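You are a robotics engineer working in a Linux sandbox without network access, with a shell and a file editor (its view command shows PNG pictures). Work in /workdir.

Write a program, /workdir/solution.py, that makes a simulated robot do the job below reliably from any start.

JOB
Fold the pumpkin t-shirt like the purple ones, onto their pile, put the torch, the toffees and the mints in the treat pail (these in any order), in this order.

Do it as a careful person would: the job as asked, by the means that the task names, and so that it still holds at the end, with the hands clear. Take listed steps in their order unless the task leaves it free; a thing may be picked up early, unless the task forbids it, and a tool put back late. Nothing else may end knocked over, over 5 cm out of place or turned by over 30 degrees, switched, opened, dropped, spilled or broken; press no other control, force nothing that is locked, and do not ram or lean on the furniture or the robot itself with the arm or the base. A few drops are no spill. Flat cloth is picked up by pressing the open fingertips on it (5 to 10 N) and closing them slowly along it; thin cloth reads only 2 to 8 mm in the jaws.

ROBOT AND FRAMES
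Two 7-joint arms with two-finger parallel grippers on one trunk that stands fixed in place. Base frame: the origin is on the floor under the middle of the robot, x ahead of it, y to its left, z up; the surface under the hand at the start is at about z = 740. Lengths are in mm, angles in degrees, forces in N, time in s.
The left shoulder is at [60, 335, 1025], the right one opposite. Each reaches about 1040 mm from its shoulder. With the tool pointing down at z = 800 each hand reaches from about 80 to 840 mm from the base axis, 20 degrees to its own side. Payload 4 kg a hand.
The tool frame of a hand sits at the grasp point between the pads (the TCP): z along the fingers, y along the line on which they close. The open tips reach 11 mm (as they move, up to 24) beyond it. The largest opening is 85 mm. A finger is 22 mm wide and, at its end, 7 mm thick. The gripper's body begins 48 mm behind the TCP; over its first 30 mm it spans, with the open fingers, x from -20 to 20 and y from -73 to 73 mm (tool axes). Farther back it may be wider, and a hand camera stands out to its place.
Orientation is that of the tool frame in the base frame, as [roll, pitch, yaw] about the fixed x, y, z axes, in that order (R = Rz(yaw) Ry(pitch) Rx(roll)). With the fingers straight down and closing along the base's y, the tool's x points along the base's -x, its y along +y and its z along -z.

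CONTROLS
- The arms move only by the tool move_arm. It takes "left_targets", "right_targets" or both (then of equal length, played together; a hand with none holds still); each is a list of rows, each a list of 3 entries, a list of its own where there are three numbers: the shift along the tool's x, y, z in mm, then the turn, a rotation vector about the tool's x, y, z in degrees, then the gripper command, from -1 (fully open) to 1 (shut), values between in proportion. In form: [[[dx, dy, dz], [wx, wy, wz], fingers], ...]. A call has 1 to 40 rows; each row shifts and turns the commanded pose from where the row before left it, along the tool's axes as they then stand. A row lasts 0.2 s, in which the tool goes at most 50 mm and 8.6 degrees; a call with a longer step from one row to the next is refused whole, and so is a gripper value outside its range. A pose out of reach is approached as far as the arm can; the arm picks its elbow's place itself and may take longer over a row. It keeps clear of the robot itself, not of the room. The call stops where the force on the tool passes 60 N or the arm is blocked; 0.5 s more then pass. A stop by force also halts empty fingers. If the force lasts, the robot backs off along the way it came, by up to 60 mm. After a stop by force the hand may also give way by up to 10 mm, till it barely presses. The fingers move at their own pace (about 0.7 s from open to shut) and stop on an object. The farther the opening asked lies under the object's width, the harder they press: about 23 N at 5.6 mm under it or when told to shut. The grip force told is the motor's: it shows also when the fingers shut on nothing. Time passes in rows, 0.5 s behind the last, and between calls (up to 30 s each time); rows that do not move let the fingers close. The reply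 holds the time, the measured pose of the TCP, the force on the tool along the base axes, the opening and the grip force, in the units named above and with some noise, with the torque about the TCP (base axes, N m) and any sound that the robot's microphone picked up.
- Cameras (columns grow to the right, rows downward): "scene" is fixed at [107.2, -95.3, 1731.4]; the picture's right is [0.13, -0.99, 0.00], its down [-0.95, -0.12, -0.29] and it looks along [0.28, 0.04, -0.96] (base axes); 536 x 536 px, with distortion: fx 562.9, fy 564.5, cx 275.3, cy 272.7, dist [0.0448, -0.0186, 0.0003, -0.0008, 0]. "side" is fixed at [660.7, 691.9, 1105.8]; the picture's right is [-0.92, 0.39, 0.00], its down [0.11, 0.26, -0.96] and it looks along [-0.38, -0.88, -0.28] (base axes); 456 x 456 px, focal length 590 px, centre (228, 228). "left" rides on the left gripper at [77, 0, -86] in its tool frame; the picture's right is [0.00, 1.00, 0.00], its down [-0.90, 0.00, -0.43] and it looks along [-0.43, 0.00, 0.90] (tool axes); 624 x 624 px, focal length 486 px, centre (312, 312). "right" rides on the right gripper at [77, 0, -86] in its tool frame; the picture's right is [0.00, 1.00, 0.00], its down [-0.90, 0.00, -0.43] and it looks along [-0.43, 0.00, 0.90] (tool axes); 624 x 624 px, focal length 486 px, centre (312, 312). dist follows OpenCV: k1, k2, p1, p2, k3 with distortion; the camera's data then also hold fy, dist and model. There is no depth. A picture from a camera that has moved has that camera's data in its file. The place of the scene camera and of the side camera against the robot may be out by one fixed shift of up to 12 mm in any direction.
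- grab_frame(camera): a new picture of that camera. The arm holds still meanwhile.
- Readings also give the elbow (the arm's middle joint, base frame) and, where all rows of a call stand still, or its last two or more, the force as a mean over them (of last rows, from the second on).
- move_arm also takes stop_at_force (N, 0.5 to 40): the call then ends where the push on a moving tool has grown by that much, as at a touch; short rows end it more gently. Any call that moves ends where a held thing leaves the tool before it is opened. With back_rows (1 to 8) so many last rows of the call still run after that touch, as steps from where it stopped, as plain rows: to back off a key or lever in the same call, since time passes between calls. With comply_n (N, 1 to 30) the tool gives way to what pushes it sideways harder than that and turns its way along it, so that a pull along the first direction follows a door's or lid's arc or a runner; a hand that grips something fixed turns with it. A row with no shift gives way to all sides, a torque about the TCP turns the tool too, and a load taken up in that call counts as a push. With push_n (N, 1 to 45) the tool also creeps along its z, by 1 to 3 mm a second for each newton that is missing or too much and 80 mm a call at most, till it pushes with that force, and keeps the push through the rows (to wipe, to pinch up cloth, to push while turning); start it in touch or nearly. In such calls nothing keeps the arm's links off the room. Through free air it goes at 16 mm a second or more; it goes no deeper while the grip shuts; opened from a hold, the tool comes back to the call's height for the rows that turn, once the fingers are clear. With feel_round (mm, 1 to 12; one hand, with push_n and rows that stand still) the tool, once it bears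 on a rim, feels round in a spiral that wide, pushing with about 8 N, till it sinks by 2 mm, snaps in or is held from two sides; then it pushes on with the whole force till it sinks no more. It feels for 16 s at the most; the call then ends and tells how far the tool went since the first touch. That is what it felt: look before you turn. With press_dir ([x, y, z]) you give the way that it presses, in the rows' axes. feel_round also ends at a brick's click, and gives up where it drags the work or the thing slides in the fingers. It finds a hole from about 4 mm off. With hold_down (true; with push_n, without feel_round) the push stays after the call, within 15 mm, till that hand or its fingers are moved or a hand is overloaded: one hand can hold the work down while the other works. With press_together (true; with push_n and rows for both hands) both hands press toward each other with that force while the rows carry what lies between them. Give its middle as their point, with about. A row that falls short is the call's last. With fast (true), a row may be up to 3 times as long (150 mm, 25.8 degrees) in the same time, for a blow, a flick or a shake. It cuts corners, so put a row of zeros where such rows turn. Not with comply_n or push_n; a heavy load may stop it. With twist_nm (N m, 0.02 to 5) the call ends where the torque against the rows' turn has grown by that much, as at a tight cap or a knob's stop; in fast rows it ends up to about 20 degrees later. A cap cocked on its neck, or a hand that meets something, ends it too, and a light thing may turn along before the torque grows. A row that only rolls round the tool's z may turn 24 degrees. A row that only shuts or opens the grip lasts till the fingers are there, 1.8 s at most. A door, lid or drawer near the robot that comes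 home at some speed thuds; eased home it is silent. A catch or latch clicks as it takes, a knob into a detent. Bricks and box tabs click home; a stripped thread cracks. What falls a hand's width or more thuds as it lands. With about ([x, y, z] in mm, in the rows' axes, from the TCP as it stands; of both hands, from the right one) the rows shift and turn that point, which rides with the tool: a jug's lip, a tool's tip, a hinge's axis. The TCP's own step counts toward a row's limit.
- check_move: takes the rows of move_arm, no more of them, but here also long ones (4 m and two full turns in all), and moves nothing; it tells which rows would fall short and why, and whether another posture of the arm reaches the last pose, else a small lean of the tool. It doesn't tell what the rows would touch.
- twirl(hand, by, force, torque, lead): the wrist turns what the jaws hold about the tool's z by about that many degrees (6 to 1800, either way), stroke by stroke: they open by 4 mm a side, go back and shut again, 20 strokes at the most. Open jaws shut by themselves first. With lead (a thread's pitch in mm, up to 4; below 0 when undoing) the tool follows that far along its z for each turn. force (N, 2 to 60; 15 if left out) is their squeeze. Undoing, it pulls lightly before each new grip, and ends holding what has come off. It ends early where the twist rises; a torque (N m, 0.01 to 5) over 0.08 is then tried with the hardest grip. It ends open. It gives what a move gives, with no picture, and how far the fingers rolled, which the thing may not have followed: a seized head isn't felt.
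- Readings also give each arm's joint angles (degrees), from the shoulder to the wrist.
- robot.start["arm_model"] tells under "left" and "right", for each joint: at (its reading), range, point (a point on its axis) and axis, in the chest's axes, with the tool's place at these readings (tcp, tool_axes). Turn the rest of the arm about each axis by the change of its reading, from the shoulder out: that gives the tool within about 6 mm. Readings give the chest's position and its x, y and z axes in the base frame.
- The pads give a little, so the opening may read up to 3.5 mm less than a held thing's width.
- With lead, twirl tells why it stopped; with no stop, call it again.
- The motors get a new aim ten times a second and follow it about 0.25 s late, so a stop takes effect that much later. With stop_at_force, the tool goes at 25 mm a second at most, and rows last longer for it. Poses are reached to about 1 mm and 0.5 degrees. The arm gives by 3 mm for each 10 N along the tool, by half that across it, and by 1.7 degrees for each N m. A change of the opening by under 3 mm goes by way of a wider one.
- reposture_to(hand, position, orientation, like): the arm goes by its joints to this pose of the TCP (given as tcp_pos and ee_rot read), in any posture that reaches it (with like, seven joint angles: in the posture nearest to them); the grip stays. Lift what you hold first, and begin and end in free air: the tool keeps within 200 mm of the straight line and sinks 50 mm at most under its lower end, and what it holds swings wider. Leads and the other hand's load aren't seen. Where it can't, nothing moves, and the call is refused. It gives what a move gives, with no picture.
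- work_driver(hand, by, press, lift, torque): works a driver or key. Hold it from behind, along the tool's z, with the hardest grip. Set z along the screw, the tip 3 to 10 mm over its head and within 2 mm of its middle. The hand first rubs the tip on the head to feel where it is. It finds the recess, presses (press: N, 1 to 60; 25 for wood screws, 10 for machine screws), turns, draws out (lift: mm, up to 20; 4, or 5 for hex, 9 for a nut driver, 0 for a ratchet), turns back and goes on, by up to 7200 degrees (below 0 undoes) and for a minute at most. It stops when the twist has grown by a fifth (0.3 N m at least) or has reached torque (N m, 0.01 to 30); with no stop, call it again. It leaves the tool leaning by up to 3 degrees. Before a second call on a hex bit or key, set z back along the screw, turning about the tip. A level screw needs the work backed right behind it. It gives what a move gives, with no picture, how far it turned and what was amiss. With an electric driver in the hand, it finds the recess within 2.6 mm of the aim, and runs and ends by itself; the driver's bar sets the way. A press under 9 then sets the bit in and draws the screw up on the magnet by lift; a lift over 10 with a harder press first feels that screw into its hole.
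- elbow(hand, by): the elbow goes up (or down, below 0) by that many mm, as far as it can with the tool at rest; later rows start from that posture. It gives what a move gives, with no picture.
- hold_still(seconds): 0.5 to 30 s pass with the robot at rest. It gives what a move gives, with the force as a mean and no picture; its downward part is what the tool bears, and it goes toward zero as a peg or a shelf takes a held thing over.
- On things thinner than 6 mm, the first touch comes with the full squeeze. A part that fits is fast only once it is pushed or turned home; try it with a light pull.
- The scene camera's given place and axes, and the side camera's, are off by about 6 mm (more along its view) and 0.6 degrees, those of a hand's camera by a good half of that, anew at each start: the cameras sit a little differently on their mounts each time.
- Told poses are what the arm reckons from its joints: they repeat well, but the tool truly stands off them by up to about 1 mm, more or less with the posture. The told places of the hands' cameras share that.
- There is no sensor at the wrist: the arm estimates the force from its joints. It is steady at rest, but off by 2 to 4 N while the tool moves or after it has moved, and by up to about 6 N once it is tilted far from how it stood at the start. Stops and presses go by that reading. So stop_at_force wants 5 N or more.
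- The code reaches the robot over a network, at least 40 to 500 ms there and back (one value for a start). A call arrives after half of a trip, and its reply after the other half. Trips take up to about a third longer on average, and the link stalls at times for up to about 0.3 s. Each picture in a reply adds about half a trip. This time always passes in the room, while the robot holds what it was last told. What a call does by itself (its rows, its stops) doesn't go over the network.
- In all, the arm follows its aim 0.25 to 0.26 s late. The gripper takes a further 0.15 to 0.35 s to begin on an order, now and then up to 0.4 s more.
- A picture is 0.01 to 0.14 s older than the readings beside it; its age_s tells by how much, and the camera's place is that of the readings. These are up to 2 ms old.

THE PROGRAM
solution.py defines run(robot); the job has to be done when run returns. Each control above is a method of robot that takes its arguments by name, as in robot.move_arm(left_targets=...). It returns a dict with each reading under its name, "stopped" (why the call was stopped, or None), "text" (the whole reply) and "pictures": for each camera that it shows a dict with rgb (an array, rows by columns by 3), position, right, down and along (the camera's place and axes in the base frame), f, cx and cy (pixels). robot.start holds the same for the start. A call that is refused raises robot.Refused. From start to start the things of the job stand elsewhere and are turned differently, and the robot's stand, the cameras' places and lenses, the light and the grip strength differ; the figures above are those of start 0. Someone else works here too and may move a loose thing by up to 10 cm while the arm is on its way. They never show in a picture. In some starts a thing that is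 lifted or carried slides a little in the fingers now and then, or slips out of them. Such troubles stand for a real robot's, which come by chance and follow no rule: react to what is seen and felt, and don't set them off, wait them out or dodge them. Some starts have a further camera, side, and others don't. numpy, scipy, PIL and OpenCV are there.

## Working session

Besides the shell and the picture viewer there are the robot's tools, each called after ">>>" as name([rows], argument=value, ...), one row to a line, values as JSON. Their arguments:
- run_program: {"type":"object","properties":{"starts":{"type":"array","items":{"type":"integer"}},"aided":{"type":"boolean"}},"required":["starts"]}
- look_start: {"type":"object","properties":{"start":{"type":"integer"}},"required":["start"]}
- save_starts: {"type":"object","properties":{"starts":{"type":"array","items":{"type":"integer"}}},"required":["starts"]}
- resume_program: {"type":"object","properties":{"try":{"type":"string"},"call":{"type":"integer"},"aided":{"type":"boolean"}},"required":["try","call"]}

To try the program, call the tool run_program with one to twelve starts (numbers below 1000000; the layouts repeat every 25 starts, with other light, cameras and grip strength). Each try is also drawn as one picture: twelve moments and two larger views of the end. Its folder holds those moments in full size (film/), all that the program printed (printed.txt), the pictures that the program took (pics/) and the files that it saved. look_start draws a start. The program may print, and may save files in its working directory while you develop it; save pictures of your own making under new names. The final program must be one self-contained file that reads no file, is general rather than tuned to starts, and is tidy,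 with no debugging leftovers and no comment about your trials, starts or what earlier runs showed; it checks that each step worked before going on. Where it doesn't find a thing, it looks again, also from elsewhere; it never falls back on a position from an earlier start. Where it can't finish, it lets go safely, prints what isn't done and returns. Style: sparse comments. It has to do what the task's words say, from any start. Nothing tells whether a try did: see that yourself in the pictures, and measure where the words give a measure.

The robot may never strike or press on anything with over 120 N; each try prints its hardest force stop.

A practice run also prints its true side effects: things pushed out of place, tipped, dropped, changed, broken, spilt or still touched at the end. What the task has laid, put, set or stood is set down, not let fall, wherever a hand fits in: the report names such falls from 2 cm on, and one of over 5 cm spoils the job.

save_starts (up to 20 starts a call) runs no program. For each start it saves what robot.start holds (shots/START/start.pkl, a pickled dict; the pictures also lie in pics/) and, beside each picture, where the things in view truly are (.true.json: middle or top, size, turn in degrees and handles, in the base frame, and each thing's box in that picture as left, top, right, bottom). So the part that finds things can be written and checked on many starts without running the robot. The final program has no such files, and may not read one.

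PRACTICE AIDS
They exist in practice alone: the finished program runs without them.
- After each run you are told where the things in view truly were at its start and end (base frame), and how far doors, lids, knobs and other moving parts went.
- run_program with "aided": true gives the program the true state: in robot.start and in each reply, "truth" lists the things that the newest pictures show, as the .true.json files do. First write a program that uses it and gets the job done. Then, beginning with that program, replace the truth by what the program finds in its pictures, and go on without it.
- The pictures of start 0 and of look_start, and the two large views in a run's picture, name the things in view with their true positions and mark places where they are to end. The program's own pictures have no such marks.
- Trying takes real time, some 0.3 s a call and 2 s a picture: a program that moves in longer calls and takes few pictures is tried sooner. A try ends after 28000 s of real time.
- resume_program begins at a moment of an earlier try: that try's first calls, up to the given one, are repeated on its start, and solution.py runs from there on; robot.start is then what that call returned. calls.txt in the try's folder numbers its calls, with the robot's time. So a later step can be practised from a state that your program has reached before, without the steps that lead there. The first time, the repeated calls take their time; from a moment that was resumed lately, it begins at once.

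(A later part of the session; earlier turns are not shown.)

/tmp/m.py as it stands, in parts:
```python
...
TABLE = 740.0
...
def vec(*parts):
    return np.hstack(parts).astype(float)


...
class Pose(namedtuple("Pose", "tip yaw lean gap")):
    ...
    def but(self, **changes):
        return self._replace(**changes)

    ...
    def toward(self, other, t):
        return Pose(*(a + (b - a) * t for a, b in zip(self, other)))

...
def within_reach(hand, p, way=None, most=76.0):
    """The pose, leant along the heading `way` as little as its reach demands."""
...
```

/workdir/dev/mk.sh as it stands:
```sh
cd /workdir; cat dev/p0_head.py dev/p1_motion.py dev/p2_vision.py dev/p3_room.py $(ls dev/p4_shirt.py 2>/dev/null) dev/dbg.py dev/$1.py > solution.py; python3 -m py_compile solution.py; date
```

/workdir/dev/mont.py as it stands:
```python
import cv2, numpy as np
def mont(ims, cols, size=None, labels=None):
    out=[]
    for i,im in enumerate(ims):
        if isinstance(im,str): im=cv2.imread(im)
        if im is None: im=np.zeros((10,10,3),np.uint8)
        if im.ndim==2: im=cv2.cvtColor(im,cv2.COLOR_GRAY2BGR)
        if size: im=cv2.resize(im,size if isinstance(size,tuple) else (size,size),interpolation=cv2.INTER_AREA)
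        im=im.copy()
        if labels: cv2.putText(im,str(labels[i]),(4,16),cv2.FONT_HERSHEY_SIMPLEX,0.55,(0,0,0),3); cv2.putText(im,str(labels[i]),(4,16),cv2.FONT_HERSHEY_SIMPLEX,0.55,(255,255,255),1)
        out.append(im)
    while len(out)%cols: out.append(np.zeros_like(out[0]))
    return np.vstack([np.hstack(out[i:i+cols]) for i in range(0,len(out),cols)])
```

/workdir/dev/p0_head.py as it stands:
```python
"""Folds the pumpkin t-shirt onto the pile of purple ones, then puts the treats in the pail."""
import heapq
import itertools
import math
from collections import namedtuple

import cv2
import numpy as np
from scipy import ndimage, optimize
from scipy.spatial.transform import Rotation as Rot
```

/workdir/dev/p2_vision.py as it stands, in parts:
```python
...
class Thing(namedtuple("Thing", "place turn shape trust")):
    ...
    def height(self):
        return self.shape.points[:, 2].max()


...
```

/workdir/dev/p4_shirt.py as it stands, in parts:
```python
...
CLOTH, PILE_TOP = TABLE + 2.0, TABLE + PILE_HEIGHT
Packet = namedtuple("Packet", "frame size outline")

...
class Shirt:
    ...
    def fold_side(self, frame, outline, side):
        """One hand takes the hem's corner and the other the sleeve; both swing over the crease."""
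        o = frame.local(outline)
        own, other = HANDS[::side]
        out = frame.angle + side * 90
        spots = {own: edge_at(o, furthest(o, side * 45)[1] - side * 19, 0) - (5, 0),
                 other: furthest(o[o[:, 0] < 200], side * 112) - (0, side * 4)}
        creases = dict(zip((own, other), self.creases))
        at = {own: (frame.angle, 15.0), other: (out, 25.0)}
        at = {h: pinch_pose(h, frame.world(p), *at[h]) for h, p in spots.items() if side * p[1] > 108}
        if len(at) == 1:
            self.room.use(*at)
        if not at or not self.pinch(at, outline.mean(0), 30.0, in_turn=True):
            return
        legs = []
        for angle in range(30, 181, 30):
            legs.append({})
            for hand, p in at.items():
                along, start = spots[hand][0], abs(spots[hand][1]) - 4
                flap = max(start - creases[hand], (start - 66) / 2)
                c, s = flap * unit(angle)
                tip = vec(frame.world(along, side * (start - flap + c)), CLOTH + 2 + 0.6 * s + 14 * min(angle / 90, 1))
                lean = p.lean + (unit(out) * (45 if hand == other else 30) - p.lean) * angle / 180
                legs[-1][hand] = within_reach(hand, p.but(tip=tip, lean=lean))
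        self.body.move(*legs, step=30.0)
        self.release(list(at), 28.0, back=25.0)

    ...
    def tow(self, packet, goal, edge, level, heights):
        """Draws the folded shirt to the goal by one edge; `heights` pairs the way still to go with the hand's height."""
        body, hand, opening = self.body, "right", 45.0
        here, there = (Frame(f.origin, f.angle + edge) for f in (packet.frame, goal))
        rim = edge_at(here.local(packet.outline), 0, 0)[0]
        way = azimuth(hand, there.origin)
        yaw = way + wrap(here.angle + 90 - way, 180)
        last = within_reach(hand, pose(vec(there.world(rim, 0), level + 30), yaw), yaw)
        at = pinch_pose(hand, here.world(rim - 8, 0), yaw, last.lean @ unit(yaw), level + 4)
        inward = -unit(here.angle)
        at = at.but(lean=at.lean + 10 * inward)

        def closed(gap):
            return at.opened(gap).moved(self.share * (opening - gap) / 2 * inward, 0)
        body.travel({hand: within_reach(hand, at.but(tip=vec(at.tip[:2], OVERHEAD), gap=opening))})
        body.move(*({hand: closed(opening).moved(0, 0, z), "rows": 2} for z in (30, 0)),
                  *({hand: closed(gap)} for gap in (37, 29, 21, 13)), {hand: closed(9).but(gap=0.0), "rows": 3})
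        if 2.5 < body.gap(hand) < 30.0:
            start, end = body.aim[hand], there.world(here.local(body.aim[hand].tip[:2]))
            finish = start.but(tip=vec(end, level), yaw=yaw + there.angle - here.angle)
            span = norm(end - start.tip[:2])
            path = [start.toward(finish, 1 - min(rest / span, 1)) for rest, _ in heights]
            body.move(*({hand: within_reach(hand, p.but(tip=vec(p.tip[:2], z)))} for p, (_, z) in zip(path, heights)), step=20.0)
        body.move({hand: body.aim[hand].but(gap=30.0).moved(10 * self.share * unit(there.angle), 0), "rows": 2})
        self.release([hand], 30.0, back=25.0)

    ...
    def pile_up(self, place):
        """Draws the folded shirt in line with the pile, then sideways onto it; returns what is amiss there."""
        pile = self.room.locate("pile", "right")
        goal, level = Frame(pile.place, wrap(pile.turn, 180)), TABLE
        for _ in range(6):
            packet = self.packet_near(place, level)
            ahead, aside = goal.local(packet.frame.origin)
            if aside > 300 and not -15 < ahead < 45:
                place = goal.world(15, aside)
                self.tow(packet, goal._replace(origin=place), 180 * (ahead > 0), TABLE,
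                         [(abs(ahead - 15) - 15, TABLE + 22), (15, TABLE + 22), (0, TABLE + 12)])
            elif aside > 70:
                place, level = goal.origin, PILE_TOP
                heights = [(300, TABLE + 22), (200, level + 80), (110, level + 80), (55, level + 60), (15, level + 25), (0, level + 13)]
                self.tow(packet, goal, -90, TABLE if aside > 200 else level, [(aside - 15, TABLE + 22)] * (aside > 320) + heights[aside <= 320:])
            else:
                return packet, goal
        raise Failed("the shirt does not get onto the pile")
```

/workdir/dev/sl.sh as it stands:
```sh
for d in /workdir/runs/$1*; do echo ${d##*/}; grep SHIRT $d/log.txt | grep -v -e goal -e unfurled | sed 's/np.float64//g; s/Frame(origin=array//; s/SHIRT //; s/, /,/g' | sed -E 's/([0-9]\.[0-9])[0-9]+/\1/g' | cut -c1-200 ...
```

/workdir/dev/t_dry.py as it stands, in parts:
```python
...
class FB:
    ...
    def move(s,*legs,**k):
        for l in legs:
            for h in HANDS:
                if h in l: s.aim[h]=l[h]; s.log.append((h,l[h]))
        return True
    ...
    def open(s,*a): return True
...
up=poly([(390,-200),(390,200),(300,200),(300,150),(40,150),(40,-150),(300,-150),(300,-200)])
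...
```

```bash
cd /workdir; python3 - <<'E'
s=open('dev/p4_shirt.py').read()
s=s.replace('''            path = [start.toward(finish, 1 - min(rest / span, 1)) for rest, _ in heights]
            body.move(*({hand: within_reach(hand, p.but(tip=vec(p.tip[:2], z)))} for p, (_, z) in zip(path, heights)), step=20.0)
''','''            legs = []
            for rest in [max(span - 15, span / 2)] + [r for r in heights[0][::-1] if r < max(span - 20, 1)]:
                p = start.toward(finish, 1 - rest / span)
                legs.append({hand: within_reach(hand, p.but(tip=vec(p.tip[:2], TABLE + np.interp(rest, *heights))))})
            body.move(*legs, step=20.0)
''')
s=s.replace('''180 * (ahead > 0), TABLE,
                         [(abs(ahead - 15) - 15, TABLE + 22), (15, TABLE + 22), (0, TABLE + 12)])''','''180 * (ahead > 0), TABLE, ALONG_TABLE)''')
s=s.replace('''                heights = [(300, TABLE + 22), (200, level + 80), (110, level + 80), (55, level + 60), (15, level + 25), (0, level + 13)]
                self.tow(packet, goal, -90, TABLE if aside > 200 else level, [(aside - 15, TABLE + 22)] * (aside > 320) + heights[aside <= 320:])
''','''                self.tow(packet, goal, -90, TABLE if aside > 200 else level, ONTO_PILE)
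''')
s=s.replace('''Packet = namedtuple''','''# The height of the hand that draws the folded shirt, by the way it has still to go.
ALONG_TABLE = ([0, 15], [12, 22])
ONTO_PILE = ([0, 15, 55, 110, 200, 300], [55, 67, 102, 122, 122, 22])
Packet = namedtuple''')
s=s.replace('''by one edge; `heights` pairs the way still to go with the hand's height."""''','''by one edge, which one fingertip pins while the other scoops it up."""''')
open('dev/p4_shirt.py','w').write(s)
E
python3 dev/t_dry.py; python3 dev/t_dry.py v | cut -c1-110; wc -l dev/p[0-4]*.py
```

```text
325 0 (555, -585) ok 0 0 45.0 Pose(tip=array([ 555., -654.,  795.]), yaw=0.0, lean=array([-0., 10.]), gap=0.0)
327 150 (555, -235) ok 0 0 45.0 Pose(tip=array([ 555., -304.,  795.]), yaw=0.0, lean=array([-0., 10.]), gap=0.0)
427 -205 (655, -835) ok 0 0 65.1524061587586 Pose(tip=array([ 655., -904.,  795.]), yaw=0.0, lean=array([44.,  7.]), gap=0.0)
427 0 (655, -535) ok 0 0 45.4291417732999 Pose(tip=array([ 655., -604.,  795.]), yaw=0.0, lean=array([-0., 10.]), gap=0.0)
325 -105 (455, -735) ok 0 0 45.0 Pose(tip=array([ 455., -804.,  795.]), yaw=0.0, lean=array([-0., 10.]), gap=0.0)
427 -230 (655, -735) the left hand cannot reach [ 892. -179.  758.] 2 3
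325 0 (455, -835) ok 0 0 45.0 Pose(tip=array([ 455., -904.,  795.]), yaw=0.0, lean=array([5., 6.]), gap=0.0)
325 0 (555, -585) ok 0 0 45.0 Pose(tip=array([ 555., -654.,  795.]), yaw=0.0, lean=array([-0., 10.]), gap=0.0)
right Pose(tip=array([583.,  -0., 910.]), yaw=90.0, lean=array([10., -0.]), gap=45.0)
right Pose(tip=array([583.,  -0., 772.]), yaw=90.0, lean=array([10., -0.]), gap=45.0)
right Pose(tip=array([583.,  -0., 742.]), yaw=90.0, lean=array([10., -0.]), gap=45.0)
right Pose(tip=array([587.,  -0., 743.]), yaw=90.0, lean=array([10., -0.]), gap=37)
right Pose(tip=array([591.,  -0., 744.]), yaw=90.0, lean=array([10., -0.]), gap=29)
right Pose(tip=array([595.,  -0., 744.]), yaw=90.0, lean=array([10., -0.]), gap=21)
right Pose(tip=array([599.,  -0., 745.]), yaw=90.0, lean=array([10., -0.]), gap=13)
right Pose(tip=array([601.,  -0., 745.]), yaw=90.0, lean=array([10., -0.]), gap=0.0)
right Pose(tip=array([586.,  -0., 762.]), yaw=np.float64(90.0), lean=array([10., -0.]), gap=0.0)
right Pose(tip=array([501.,  -0., 762.]), yaw=np.float64(90.0), lean=array([10., -0.]), gap=0.0)
right Pose(tip=array([486.,  -0., 752.]), yaw=np.float64(90.0), lean=array([10., -0.]), gap=0.0)
right Pose(tip=array([476.,  -0., 752.]), yaw=np.float64(90.0), lean=array([10., -0.]), gap=30.0)
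right Pose(tip=array([472.,  -0., 777.]), yaw=np.float64(90.0), lean=array([10., -0.]), gap=30.0)
right Pose(tip=array([472.,  -0., 857.]), yaw=np.float64(90.0), lean=array([10., -0.]), gap=30.0)
right Pose(tip=array([570., -87., 910.]), yaw=-7.105427357601002e-15, lean=array([-0., 10.]), gap=45.0)
right Pose(tip=array([570., -87., 772.]), yaw=-7.105427357601002e-15, lean=array([-0., 10.]), gap=45.0)
right Pose(tip=array([570., -87., 742.]), yaw=-7.105427357601002e-15, lean=array([-0., 10.]), gap=45.0)
right Pose(tip=array([570., -83., 743.]), yaw=-7.105427357601002e-15, lean=array([-0., 10.]), gap=37)
right Pose(tip=array([570., -79., 744.]), yaw=-7.105427357601002e-15, lean=array([-0., 10.]), gap=29)
right Pose(tip=array([570., -75., 744.]), yaw=-7.105427357601002e-15, lean=array([-0., 10.]), gap=21)
right Pose(tip=array([570., -71., 745.]), yaw=-7.105427357601002e-15, lean=array([-0., 10.]), gap=13)
right Pose(tip=array([570., -69., 745.]), yaw=-7.105427357601002e-15, lean=array([-0., 10.]), gap=0.0)
right Pose(tip=array([570., -84., 762.]), yaw=-6.923296772309414e-15, lean=array([-0., 10.]), gap=0.0)
right Pose(tip=array([ 563., -354.,  762.]), yaw=-3.642611705831748e-15, lean=array([-0., 10.]), gap=0.0)
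right Pose(tip=array([ 560., -454.,  862.]), yaw=-2.4284078038878323e-15, lean=array([-0., 10.]), gap=0.0)
right Pose(tip=array([ 558., -544.,  862.]), yaw=-1.3356242921383079e-15, lean=array([-0., 10.]), gap=0.0)
right Pose(tip=array([ 556., -599.,  842.]), yaw=-6.678121460691539e-16, lean=array([-0., 10.]), gap=0.0)
right Pose(tip=array([ 555., -639.,  807.]), yaw=-1.821305852915878e-16, lean=array([-0., 10.]), gap=0.0)
right Pose(tip=array([ 555., -654.,  795.]), yaw=0.0, lean=array([-0., 10.]), gap=0.0)
right Pose(tip=array([ 555., -664.,  795.]), yaw=0.0, lean=array([-0., 10.]), gap=30.0)
right Pose(tip=array([ 555., -668.,  820.]), yaw=0.0, lean=array([-0., 10.]), gap=30.0)
right Pose(tip=array([ 555., -668.,  900.]), yaw=0.0, lean=array([-0., 10.]), gap=30.0)
   11 dev/p0_head.py
  261 dev/p1_motion.py
  213 dev/p2_vision.py
  406 dev/p3_room.py
  341 dev/p4_shirt.py
 1232 total
```

```bash
cd /workdir; sh dev/mk.sh e20
```

```text
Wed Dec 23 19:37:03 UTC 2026
```

>>> run_program(starts=[1656,1652,1695,1686,1705,1721,1731,1728,1770,1766,1783,1798], aided=true)

```text
start 1656: the program ran to its end; ended at 332 s after 147 calls; force stops 0; side effects: none; picture: runs/027_start1656/film.png
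truly, at the start (base frame, mm): pumpkin t-shirt middle [561.0, 68.0, 775.0], its own corners (two of the hem, then the upper outer ends) [[521.0, 46.0, 743.0], [561.0, 54.0, 741.0], [630.0, 17.0, 741.0], [505.0, 155.0, 741.0]], the middle of its top edge [605.0, 101.0, 747.0], 21% lying open; torch middle [564.0, 580.0, 782.0], turned 26.0 degrees; treat pail top [722.0, 448.0, 744.0], turned -107.0 degrees; toffees middle [520.0, 297.0, 755.0], turned -96.0 degrees; mints middle [474.0, 512.0, 752.0], turned -8.0 degrees; treat pail middle [722.0, 448.0, 790.0], turned -107.0 degrees
truly, at the end (base frame, mm): pumpkin t-shirt middle [541.0, -328.0, 795.0], its own corners (two of the hem, then the upper outer ends) [[639.0, -298.0, 796.0], [635.0, -370.0, 791.0], [493.0, -368.0, 789.0], [542.0, -260.0, 794.0]], the middle of its top edge [650.0, -340.0, 790.0], 27% lying open; torch middle [564.0, 580.0, 782.0], turned 26.0 degrees; treat pail top [722.0, 448.0, 744.0], turned -107.0 degrees; toffees middle [526.0, 381.0, 755.0], turned -100.0 degrees; mints middle [474.0, 512.0, 752.0], turned -8.0 degrees; folded t-shirt middle [555.0, -343.0, 771.0], turned -87.0 degrees; folded t-shirt middle [565.0, -332.0, 750.0], turned -91.0 degrees

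start 1652: the program ran to its end; ended at 297 s after 145 calls; force stops 0; side effects: none; picture: runs/027_start1652/film.png
truly, at the start (base frame, mm): pumpkin t-shirt middle [625.0, -214.0, 775.0], its own corners (two of the hem, then the upper outer ends) [[585.0, -238.0, 743.0], [626.0, -228.0, 741.0], [696.0, -263.0, 741.0], [567.0, -128.0, 741.0]], the middle of its top edge [669.0, -180.0, 746.0], 21% lying open; torch middle [572.0, 39.0, 782.0], turned 42.0 degrees; treat pail top [717.0, 56.0, 744.0], turned -118.0 degrees; toffees middle [543.0, 297.0, 755.0], turned -171.0 degrees; mints middle [639.0, 216.0, 752.0], turned -67.0 degrees
truly, at the end (base frame, mm): pumpkin t-shirt middle [645.0, -622.0, 796.0], its own corners (two of the hem, then the upper outer ends) [[716.0, -565.0, 793.0], [717.0, -659.0, 788.0], [680.0, -637.0, 793.0], [642.0, -546.0, 793.0]], the middle of its top edge [754.0, -639.0, 783.0], 26% lying open; torch middle [468.0, 446.0, 782.0], turned 43.0 degrees; treat pail top [716.0, 370.0, 744.0], turned -122.0 degrees; toffees middle [424.0, 450.0, 755.0], turned -129.0 degrees; mints middle [570.0, 415.0, 752.0], turned -66.0 degrees; folded t-shirt middle [655.0, -649.0, 771.0], turned -89.0 degrees; folded t-shirt middle [665.0, -633.0, 750.0], turned -91.0 degrees

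start 1695: the program ran to its end; ended at 324 s after 129 calls; force stops 0; side effects: none; picture: runs/027_start1695/film.png
truly, at the start (base frame, mm): pumpkin t-shirt middle [486.0, -110.0, 775.0], its own corners (two of the hem, then the upper outer ends) [[442.0, -121.0, 743.0], [483.0, -122.0, 741.0], [541.0, -176.0, 741.0], [454.0, -11.0, 741.0]], the middle of its top edge [538.0, -89.0, 746.0], 20% lying open; torch middle [511.0, 321.0, 782.0], turned 6.0 degrees; treat pail top [700.0, 324.0, 744.0], turned -126.0 degrees; toffees middle [376.0, 207.0, 755.0], turned -98.0 degrees; mints middle [481.0, 400.0, 752.0], turned 78.0 degrees; treat pail middle [700.0, 324.0, 790.0], turned -126.0 degrees
truly, at the end (base frame, mm): pumpkin t-shirt middle [489.0, -419.0, 792.0], its own corners (two of the hem, then the upper outer ends) [[616.0, -356.0, 794.0], [607.0, -502.0, 794.0], [454.0, -448.0, 786.0], [443.0, -387.0, 787.0]], the middle of its top edge [585.0, -430.0, 796.0], 30% lying open; torch middle [511.0, 321.0, 782.0], turned 6.0 degrees; treat pail top [700.0, 324.0, 744.0], turned -126.0 degrees; toffees middle [434.0, 270.0, 755.0], turned -101.0 degrees; mints middle [481.0, 400.0, 752.0], turned 78.0 degrees; folded t-shirt middle [505.0, -439.0, 771.0], turned -88.0 degrees

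start 1686: the program ran to its end; ended at 391 s after 178 calls; force stops 0; side effects: none; picture: runs/027_start1686/film.png
truly, at the start (base frame, mm): pumpkin t-shirt middle [474.0, -386.0, 775.0], its own corners (two of the hem, then the upper outer ends) [[428.0, -389.0, 743.0], [468.0, -398.0, 741.0], [515.0, -461.0, 741.0], [460.0, -283.0, 741.0]], the middle of its top edge [528.0, -375.0, 747.0], 21% lying open; torch middle [362.0, 15.0, 782.0], turned -15.0 degrees; treat pail top [441.0, -157.0, 744.0], turned 89.0 degrees; toffees middle [521.0, -9.0, 755.0], turned 25.0 degrees; mints middle [280.0, -99.0, 752.0], turned 177.0 degrees; treat pail middle [441.0, -157.0, 790.0], turned 89.0 degrees; folded t-shirt middle [455.0, -735.0, 771.0], turned -89.0 degrees; folded t-shirt middle [465.0, -731.0, 750.0], turned -91.0 degrees
truly, at the end (base frame, mm): pumpkin t-shirt middle [438.0, -677.0, 779.0], its own corners (two of the hem, then the upper outer ends) [[474.0, -538.0, 747.0], [523.0, -577.0, 758.0], [486.0, -740.0, 785.0], [466.0, -605.0, 761.0]], the middle of its top edge [532.0, -737.0, 783.0], 38% lying open; torch middle [629.0, 288.0, 782.0], turned -18.0 degrees; treat pail top [500.0, 346.0, 744.0], turned 94.0 degrees; toffees middle [721.0, 292.0, 755.0], turned 29.0 degrees; mints middle [822.0, 302.0, 752.0], turned 178.0 degrees; folded t-shirt middle [455.0, -735.0, 771.0], turned -89.0 degrees; folded t-shirt middle [465.0, -731.0, 750.0], turned -91.0 degrees

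start 1705: the program ran to its end; ended at 291 s after 128 calls; force stops 0; side effects: none; picture: runs/027_start1705/film.png
truly, at the start (base frame, mm): pumpkin t-shirt middle [728.0, -419.0, 775.0], its own corners (two of the hem, then the upper outer ends) [[684.0, -433.0, 743.0], [725.0, -432.0, 741.0], [787.0, -481.0, 741.0], [689.0, -322.0, 741.0]], the middle of its top edge [778.0, -395.0, 746.0], 21% lying open; torch middle [489.0, -286.0, 782.0], turned -123.0 degrees; treat pail top [694.0, -152.0, 744.0], turned -92.0 degrees; toffees middle [541.0, 82.0, 755.0], turned -176.0 degrees; mints middle [504.0, -146.0, 752.0], turned 150.0 degrees
truly, at the end (base frame, mm): pumpkin t-shirt middle [673.0, -135.0, 747.0], its own corners (two of the hem, then the upper outer ends) [[898.0, -25.0, 759.0], [877.0, -234.0, 768.0], [570.0, -141.0, 771.0], [545.0, 5.0, 755.0]], the middle of its top edge [470.0, -152.0, 742.0], 71% lying open; torch middle [479.0, 252.0, 782.0], turned -121.0 degrees; treat pail top [687.0, 220.0, 744.0], turned -93.0 degrees; toffees middle [523.0, 241.0, 755.0], turned 141.0 degrees; mints middle [840.0, 205.0, 752.0], turned 155.0 degrees; treat pail middle [687.0, 220.0, 790.0], turned -93.0 degrees

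start 1721: the program ran to its end; ended at 342 s after 163 calls; force stops 0; side effects: none; picture: runs/027_start1721/film.png
truly, at the start (base frame, mm): pumpkin t-shirt middle [745.0, -250.0, 775.0], its own corners (two of the hem, then the upper outer ends) [[705.0, -273.0, 743.0], [745.0, -264.0, 741.0], [814.0, -300.0, 741.0], [689.0, -163.0, 741.0]], the middle of its top edge [789.0, -217.0, 746.0], 21% lying open; torch middle [633.0, 242.0, 782.0], turned 92.0 degrees; treat pail top [676.0, 71.0, 744.0], turned 10.0 degrees; toffees middle [480.0, -45.0, 755.0], turned 141.0 degrees; mints middle [506.0, 105.0, 752.0], turned -98.0 degrees; treat pail middle [676.0, 71.0, 790.0], turned 10.0 degrees
truly, at the end (base frame, mm): pumpkin t-shirt middle [651.0, -634.0, 793.0], its own corners (two of the hem, then the upper outer ends) [[724.0, -574.0, 789.0], [718.0, -672.0, 787.0], [686.0, -605.0, 792.0], [683.0, -545.0, 799.0]], the middle of its top edge [766.0, -641.0, 783.0], 30% lying open; torch middle [525.0, 311.0, 782.0], turned 98.0 degrees; treat pail top [681.0, 370.0, 744.0], turned 15.0 degrees; toffees middle [822.0, 314.0, 755.0], turned 168.0 degrees; mints middle [480.0, 400.0, 752.0], turned -96.0 degrees; folded t-shirt middle [665.0, -632.0, 750.0], turned -91.0 degrees

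start 1731: the program ran to its end; ended at 276 s after 106 calls; force stops 0; side effects: none; picture: runs/027_start1731/film.png
truly, at the start (base frame, mm): pumpkin t-shirt middle [561.0, 68.0, 775.0], its own corners (two of the hem, then the upper outer ends) [[521.0, 46.0, 743.0], [561.0, 54.0, 741.0], [630.0, 17.0, 741.0], [505.0, 155.0, 741.0]], the middle of its top edge [605.0, 101.0, 747.0], 21% lying open; torch middle [564.0, 580.0, 782.0], turned 26.0 degrees; treat pail top [722.0, 448.0, 744.0], turned -107.0 degrees; toffees middle [520.0, 297.0, 755.0], turned -96.0 degrees; mints middle [474.0, 512.0, 752.0], turned -8.0 degrees
truly, at the end (base frame, mm): pumpkin t-shirt middle [543.0, -320.0, 795.0], its own corners (two of the hem, then the upper outer ends) [[635.0, -298.0, 788.0], [633.0, -362.0, 787.0], [554.0, -321.0, 786.0], [536.0, -305.0, 786.0]], the middle of its top edge [649.0, -317.0, 787.0], 26% lying open; torch middle [564.0, 580.0, 782.0], turned 26.0 degrees; treat pail top [722.0, 448.0, 744.0], turned -107.0 degrees; toffees middle [494.0, 378.0, 755.0], turned -101.0 degrees; mints middle [474.0, 512.0, 752.0], turned -8.0 degrees; folded t-shirt middle [556.0, -346.0, 771.0], turned -87.0 degrees; folded t-shirt middle [565.0, -332.0, 750.0], turned -91.0 degrees

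start 1728: the program ran to its end; ended at 373 s after 154 calls; force stops 0; side effects: none; picture: runs/027_start1728/film.png
truly, at the start (base frame, mm): pumpkin t-shirt middle [605.0, 165.0, 775.0], its own corners (two of the hem, then the upper outer ends) [[561.0, 153.0, 743.0], [602.0, 152.0, 741.0], [661.0, 100.0, 741.0], [571.0, 264.0, 741.0]], the middle of its top edge [656.0, 187.0, 746.0], 21% lying open; torch middle [495.0, 284.0, 782.0], turned 105.0 degrees; treat pail top [700.0, 426.0, 744.0], turned -107.0 degrees; toffees middle [436.0, 688.0, 755.0], turned 118.0 degrees; mints middle [516.0, 381.0, 752.0], turned -92.0 degrees
truly, at the end (base frame, mm): pumpkin t-shirt middle [544.0, -219.0, 796.0], its own corners (two of the hem, then the upper outer ends) [[655.0, -182.0, 796.0], [645.0, -256.0, 788.0], [541.0, -237.0, 795.0], [518.0, -201.0, 786.0]], the middle of its top edge [643.0, -214.0, 792.0], 26% lying open; torch middle [392.0, 500.0, 782.0], turned 109.0 degrees; treat pail top [701.0, 532.0, 744.0], turned -109.0 degrees; toffees middle [436.0, 688.0, 755.0], turned 118.0 degrees; mints middle [494.0, 487.0, 752.0], turned -86.0 degrees; folded t-shirt middle [555.0, -237.0, 771.0], turned -88.0 degrees; folded t-shirt middle [565.0, -231.0, 750.0], turned -91.0 degrees

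start 1770: the program ran to its end; ended at 294 s after 135 calls; force stops 0; side effects: none; picture: runs/027_start1770/film.png
truly, at the start (base frame, mm): pumpkin t-shirt middle [486.0, -110.0, 775.0], its own corners (two of the hem, then the upper outer ends) [[442.0, -121.0, 743.0], [483.0, -123.0, 741.0], [541.0, -176.0, 741.0], [454.0, -11.0, 741.0]], the middle of its top edge [537.0, -89.0, 746.0], 20% lying open; torch middle [511.0, 321.0, 782.0], turned 6.0 degrees; treat pail top [701.0, 324.0, 744.0], turned -126.0 degrees; toffees middle [376.0, 207.0, 755.0], turned -98.0 degrees; mints middle [481.0, 400.0, 752.0], turned 78.0 degrees; treat pail middle [701.0, 324.0, 790.0], turned -126.0 degrees
truly, at the end (base frame, mm): pumpkin t-shirt middle [491.0, -438.0, 797.0], its own corners (two of the hem, then the upper outer ends) [[569.0, -420.0, 788.0], [562.0, -452.0, 787.0], [527.0, -402.0, 795.0], [532.0, -456.0, 791.0]], the middle of its top edge [607.0, -462.0, 783.0], 24% lying open; torch middle [511.0, 321.0, 782.0], turned 6.0 degrees; treat pail top [701.0, 324.0, 744.0], turned -126.0 degrees; toffees middle [435.0, 272.0, 755.0], turned -101.0 degrees; mints middle [481.0, 400.0, 752.0], turned 78.0 degrees; folded t-shirt middle [505.0, -435.0, 771.0], turned -89.0 degrees; folded t-shirt middle [515.0, -431.0, 750.0], turned -91.0 degrees

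start 1766: the program ran to its end; ended at 270 s after 132 calls; force stops 0; side effects: none; picture: runs/027_start1766/film.png
truly, at the start (base frame, mm): pumpkin t-shirt middle [609.0, 61.0, 775.0], its own corners (two of the hem, then the upper outer ends) [[563.0, 65.0, 743.0], [602.0, 50.0, 741.0], [640.0, -18.0, 741.0], [609.0, 166.0, 741.0]], the middle of its top edge [664.0, 65.0, 746.0], 21% lying open; torch middle [466.0, 294.0, 782.0], turned 150.0 degrees; treat pail top [678.0, 364.0, 744.0], turned -68.0 degrees; toffees middle [471.0, 569.0, 755.0], turned -51.0 degrees; mints middle [422.0, 399.0, 752.0], turned -5.0 degrees; treat pail middle [678.0, 364.0, 790.0], turned -68.0 degrees
truly, at the end (base frame, mm): pumpkin t-shirt middle [598.0, -282.0, 795.0], its own corners (two of the hem, then the upper outer ends) [[701.0, -232.0, 786.0], [671.0, -350.0, 790.0], [624.0, -267.0, 794.0], [579.0, -238.0, 787.0]], the middle of its top edge [709.0, -311.0, 783.0], 28% lying open; torch middle [420.0, 497.0, 782.0], turned 150.0 degrees; treat pail top [687.0, 482.0, 744.0], turned -69.0 degrees; toffees middle [471.0, 569.0, 755.0], turned -51.0 degrees; mints middle [525.0, 434.0, 752.0], turned -3.0 degrees; folded t-shirt middle [605.0, -284.0, 771.0], turned -89.0 degrees; folded t-shirt middle [615.0, -280.0, 750.0], turned -91.0 degrees

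start 1783: the program ran to its end; ended at 307 s after 143 calls; force stops 0; side effects: none; picture: runs/027_start1783/film.png
truly, at the start (base frame, mm): pumpkin t-shirt middle [503.0, -121.0, 775.0], its own corners (two of the hem, then the upper outer ends) [[464.0, -145.0, 743.0], [504.0, -134.0, 741.0], [574.0, -169.0, 741.0], [444.0, -35.0, 741.0]], the middle of its top edge [547.0, -87.0, 747.0], 21% lying open; torch middle [258.0, 202.0, 782.0], turned 54.0 degrees; treat pail top [575.0, 238.0, 744.0], turned -56.0 degrees; toffees middle [423.0, 314.0, 755.0], turned 164.0 degrees; mints middle [354.0, 158.0, 752.0], turned -36.0 degrees; treat pail middle [575.0, 238.0, 790.0], turned -56.0 degrees
truly, at the end (base frame, mm): pumpkin t-shirt middle [441.0, -437.0, 795.0], its own corners (two of the hem, then the upper outer ends) [[509.0, -419.0, 785.0], [510.0, -492.0, 785.0], [474.0, -399.0, 801.0], [419.0, -365.0, 798.0]], the middle of its top edge [560.0, -453.0, 783.0], 29% lying open; torch middle [434.0, 405.0, 782.0], turned 53.0 degrees; treat pail top [572.0, 375.0, 744.0], turned -55.0 degrees; toffees middle [423.0, 314.0, 755.0], turned 164.0 degrees; mints middle [390.0, 507.0, 752.0], turned -32.0 degrees; folded t-shirt middle [455.0, -438.0, 771.0], turned -88.0 degrees; folded t-shirt middle [465.0, -431.0, 750.0], turned -91.0 degrees

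start 1798: the program ran to its end; ended at 265 s after 129 calls; force stops 0; side effects: none; picture: runs/027_start1798/film.png
truly, at the start (base frame, mm): pumpkin t-shirt middle [503.0, -95.0, 775.0], its own corners (two of the hem, then the upper outer ends) [[458.0, -103.0, 743.0], [499.0, -107.0, 741.0], [553.0, -164.0, 741.0], [477.0, 6.0, 741.0]], the middle of its top edge [555.0, -77.0, 746.0], 21% lying open; torch middle [466.0, 387.0, 782.0], turned 19.0 degrees; treat pail top [619.0, 184.0, 744.0], turned -56.0 degrees; toffees middle [369.0, -11.0, 755.0], turned 162.0 degrees; mints middle [298.0, 40.0, 752.0], turned -83.0 degrees; treat pail middle [619.0, 184.0, 790.0], turned -56.0 degrees
truly, at the end (base frame, mm): pumpkin t-shirt middle [436.0, -532.0, 795.0], its own corners (two of the hem, then the upper outer ends) [[552.0, -477.0, 797.0], [554.0, -560.0, 800.0], [429.0, -542.0, 786.0], [424.0, -507.0, 786.0]], the middle of its top edge [526.0, -545.0, 789.0], 27% lying open; torch middle [466.0, 387.0, 782.0], turned 19.0 degrees; treat pail top [613.0, 376.0, 744.0], turned -57.0 degrees; toffees middle [509.0, 470.0, 755.0], turned 166.0 degrees; mints middle [407.0, 480.0, 752.0], turned -83.0 degrees; folded t-shirt middle [456.0, -544.0, 771.0], turned -87.0 degrees; folded t-shirt middle [465.0, -532.0, 750.0], turned -91.0 degrees
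```

```bash
cd /workdir; sh dev/sl.sh 027 | cut -c1-140; python3 dev/cl.py 027 280 "(1656,1652,1695,1686,1705,1721)" "(-6,-5,-4,-3,-2,-1)" 1; cp viz/m.png viz/m2.png;  python3 dev/cl.py 027 280 "(1731,1728,1770,1766,1783,1798)" "(-6,-5,-4,-3,-2,-1)" 1
```

```text
027_start1652
V 0 1.0 (94.0,121.0) 14.0
u4.7 A145 [452.  19.] a-3.6 L-1..447 W196,-249 [[156,193,172,160,157,157],[-153,-246,-221,-163,-163,-162]]
sides [452.  19.] a-3.6 L5..451 W95,-91 [[85,89,89,93,93,88],[-90,-89,-86,-86,-86,-82]]
packet [148. 632.] a-1.5 230x190 f0.8
packet [ 17. 629.] a-2.5 229x184 f0.8
packet [5. 4.] a-1.2 222x198 f0.8
027_start1656
V 0 1.0 (94.0,121.0) 14.0
u21.6 A137 [350.  65.] a-0.5 L-1..450 W192,-242 [[111,149,180,129,142,151],[-145,-238,-217,-159,-158,-159]]
u11.7 A141 [346.  45.] a0.8 L-1..449 W187,-233 [[149,181,168,155,154,153],[-145,-232,-215,-156,-157,-159]]
u10.5 A141 [347.  55.] a0.2 L-1..449 W190,-238 [[149,187,168,153,150,149],[-144,-233,-211,-157,-159,-163]]
sides [347.  55.] a0.2 L3..455 W101,-92 [[92,99,98,101,99,97],[-87,-89,-92,-92,-88,-81]]
packet [122. 406.] a-1.0 215x208 f0.9
packet [ 21. 399.] a-4.1 216x201 f0.9
packet [3. 5.] a0.4 211x217 f0.8
027_start1686
V 1 0.5 (94.0,121.0) 32.0
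u23.9 A137 [350. -19.] a-2.0 L-5..426 W233,-236 [[137,225,209,152,153,160],[-152,-234,-207,-152,-154,-158]]
u6.0 A143 [340. -24.] a-1.4 L-2..451 W208,-223 [[156,202,180,159,157,157],[-152,-221,-185,-156,-158,-159]]
sides [340. -24.] a-1.4 L-0..451 W112,-104 [[99,104,108,112,110,100],[-98,-104,-99,-96,-90,-83]]
packet [199. 713.] a-0.3 222x229 f0.9
packet [ 13. 710.] a-2.2 222x222 f0.9
packet [ 8. 44.] a-42.0 286x271 f0.6
027_start1695
V 1 0.5 (94.0,121.0) 32.0
u28.3 A133 [344. -31.] a-2.7 L-1..433 W182,-241 [[119,160,182,138,146,151],[-145,-236,-219,-160,-159,-158]]
u8.0 A142 [344. -44.] a0.3 L-2..448 W232,-229 [[135,217,213,150,146,146],[-145,-202,-213,-157,-160,-161]]
sides [344. -44.] a0.3 L12..459 W95,-117 [[72,83,84,90,94,89],[-78,-89,-96,-99,-109,-117]]
packet [171. 382.] a0.4 225x221 f0.9
packet [ 16. 374.] a-6.7 229x218 f0.9
packet [4. 7.] a-3.0 220x215 f0.8
027_start1705
V 2 0.0 (94.0,121.0) 14.0
u12.5 A141 [ 458. -152.] a-1.2 L-2..447 W223,-238 [[110,215,199,146,151,155],[-146,-210,-214,-161,-159,-161]]
u3.1 A145 [ 453. -150.] a-2.0 L-0..450 W204,-244 [[153,198,176,160,157,156],[-144,-235,-220,-159,-161,-161]]
failed the right hand does not get to [553.  44. 910.]
027_start1721
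V 2 0.0 (94.0,121.0) 14.0
u26.6 A132 [462.   0.] a-0.3 L-1..447 W182,-208 [[112,182,172,139,148,155],[-132,-176,-195,-156,-159,-162]]
u6.9 A143 [456.   0.] a1.2 L-1..438 W239,-246 [[136,218,218,154,150,152],[-153,-231,-218,-163,-163,-163]]
sides [456.   0.] a1.2 L7..456 W97,-93 [[89,92,93,95,97,96],[-92,-90,-92,-93,-91,-87]]
packet [153. 636.] a-3.8 229x207 f0.8
packet [ 12. 634.] a0.1 226x202 f0.9
packet [10. -2.] a0.1 226x208 f0.9
027_start1728
V 3 1.0 (94.0,113.0) 32.0
u12.9 A140 [350. 149.] a1.3 L-1..448 W185,-229 [[153,181,162,155,155,152],[-139,-229,-214,-159,-159,-162]]
u8.8 A141 [355. 149.] a2.1 L-1..443 W197,-240 [[149,194,174,157,157,156],[-148,-224,-215,-161,-162,-164]]
sides [355. 149.] a2.1 L10..454 W98,-84 [[85,91,92,96,97,95],[-73,-78,-82,-84,-83,-79]]
packet [145. 396.] a0.9 211x184 f0.9
packet [ 17. 393.] a-2.2 212x181 f0.9
packet [ 5. 15.] a-1.4 215x190 f0.9
027_start1731
V 3 1.0 (94.0,113.0) 32.0
u5.2 A144 [358.  64.] a-1.2 L-1..451 W199,-244 [[157,194,171,156,155,156],[-139,-238,-221,-161,-159,-158]]
sides [358.  64.] a-1.2 L5..465 W94,-82 [[81,87,88,92,90,93],[-76,-77,-80,-82,-80,-78]]
packet [130. 400.] a1.6 214x188 f0.9
packet [ 13. 393.] a-1.8 210x186 f0.9
packet [ 0. 13.] a2.6 216x193 f0.8
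027_start1766
V 4 0.5 (94.0,113.0) 14.0
u1.0 A148 [410. 110.] a-0.8 L-2..446 W244,-239 [[154,240,216,158,159,149],[-149,-226,-224,-163,-158,-157]]
sides [410. 110.] a-0.8 L8..466 W92,-89 [[78,77,77,79,83,90],[-76,-80,-84,-89,-89,-86]]
packet [164. 403.] a-0.3 230x194 f0.9
packet [ 10. 390.] a-4.7 228x191 f0.9
packet [11.  4.] a-6.4 224x204 f0.8
027_start1770
V 4 0.5 (94.0,113.0) 14.0
u11.9 A140 [354. -58.] a1.2 L-0..433 W240,-234 [[153,234,216,152,149,147],[-140,-203,-217,-164,-163,-165]]
u3.9 A146 [340. -32.] a-1.9 L-3..451 W230,-244 [[130,227,210,149,148,147],[-146,-240,-220,-161,-161,-164]]
sides [340. -32.] a-1.9 L9..467 W91,-72 [[83,85,87,89,89,89],[-58,-64,-66,-70,-71,-70]]
packet [200. 411.] a0.4 235x174 f0.8
packet [ 10. 406.] a-3.1 236x168 f0.8
packet [ 2. -3.] a-0.2 231x171 f0.9
027_start1783
V 5 0.0 (94.0,113.0) 32.0
u3.4 A145 [354. -24.] a3.6 L-1..445 W216,-252 [[154,212,177,153,149,148],[-153,-245,-228,-167,-168,-166]]
sides [354. -24.] a3.6 L-0..457 W99,-87 [[92,99,97,97,94,92],[-86,-86,-86,-87,-85,-85]]
packet [239. 451.] a4.9 235x207 f0.8
packet [  4. 444.] a-3.0 229x204 f0.8
packet [ 0. -2.] a1.6 226x208 f0.8
027_start1798
V 5 0.0 (94.0,113.0) 32.0
u7.4 A143 [342. -17.] a2.7 L-0..448 W195,-248 [[155,188,165,152,150,153],[-150,-244,-223,-162,-163,-164]]
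sides [342. -17.] a2.7 L7..461 W91,-85 [[82,87,89,91,91,89],[-78,-81,-83,-85,-83,-82]]
packet [218. 539.] a3.6 229x190 f0.9
packet [ 11. 527.] a-7.3 234x178 f0.9
packet [ 1. -0.] a0.2 227x191 f0.9
```

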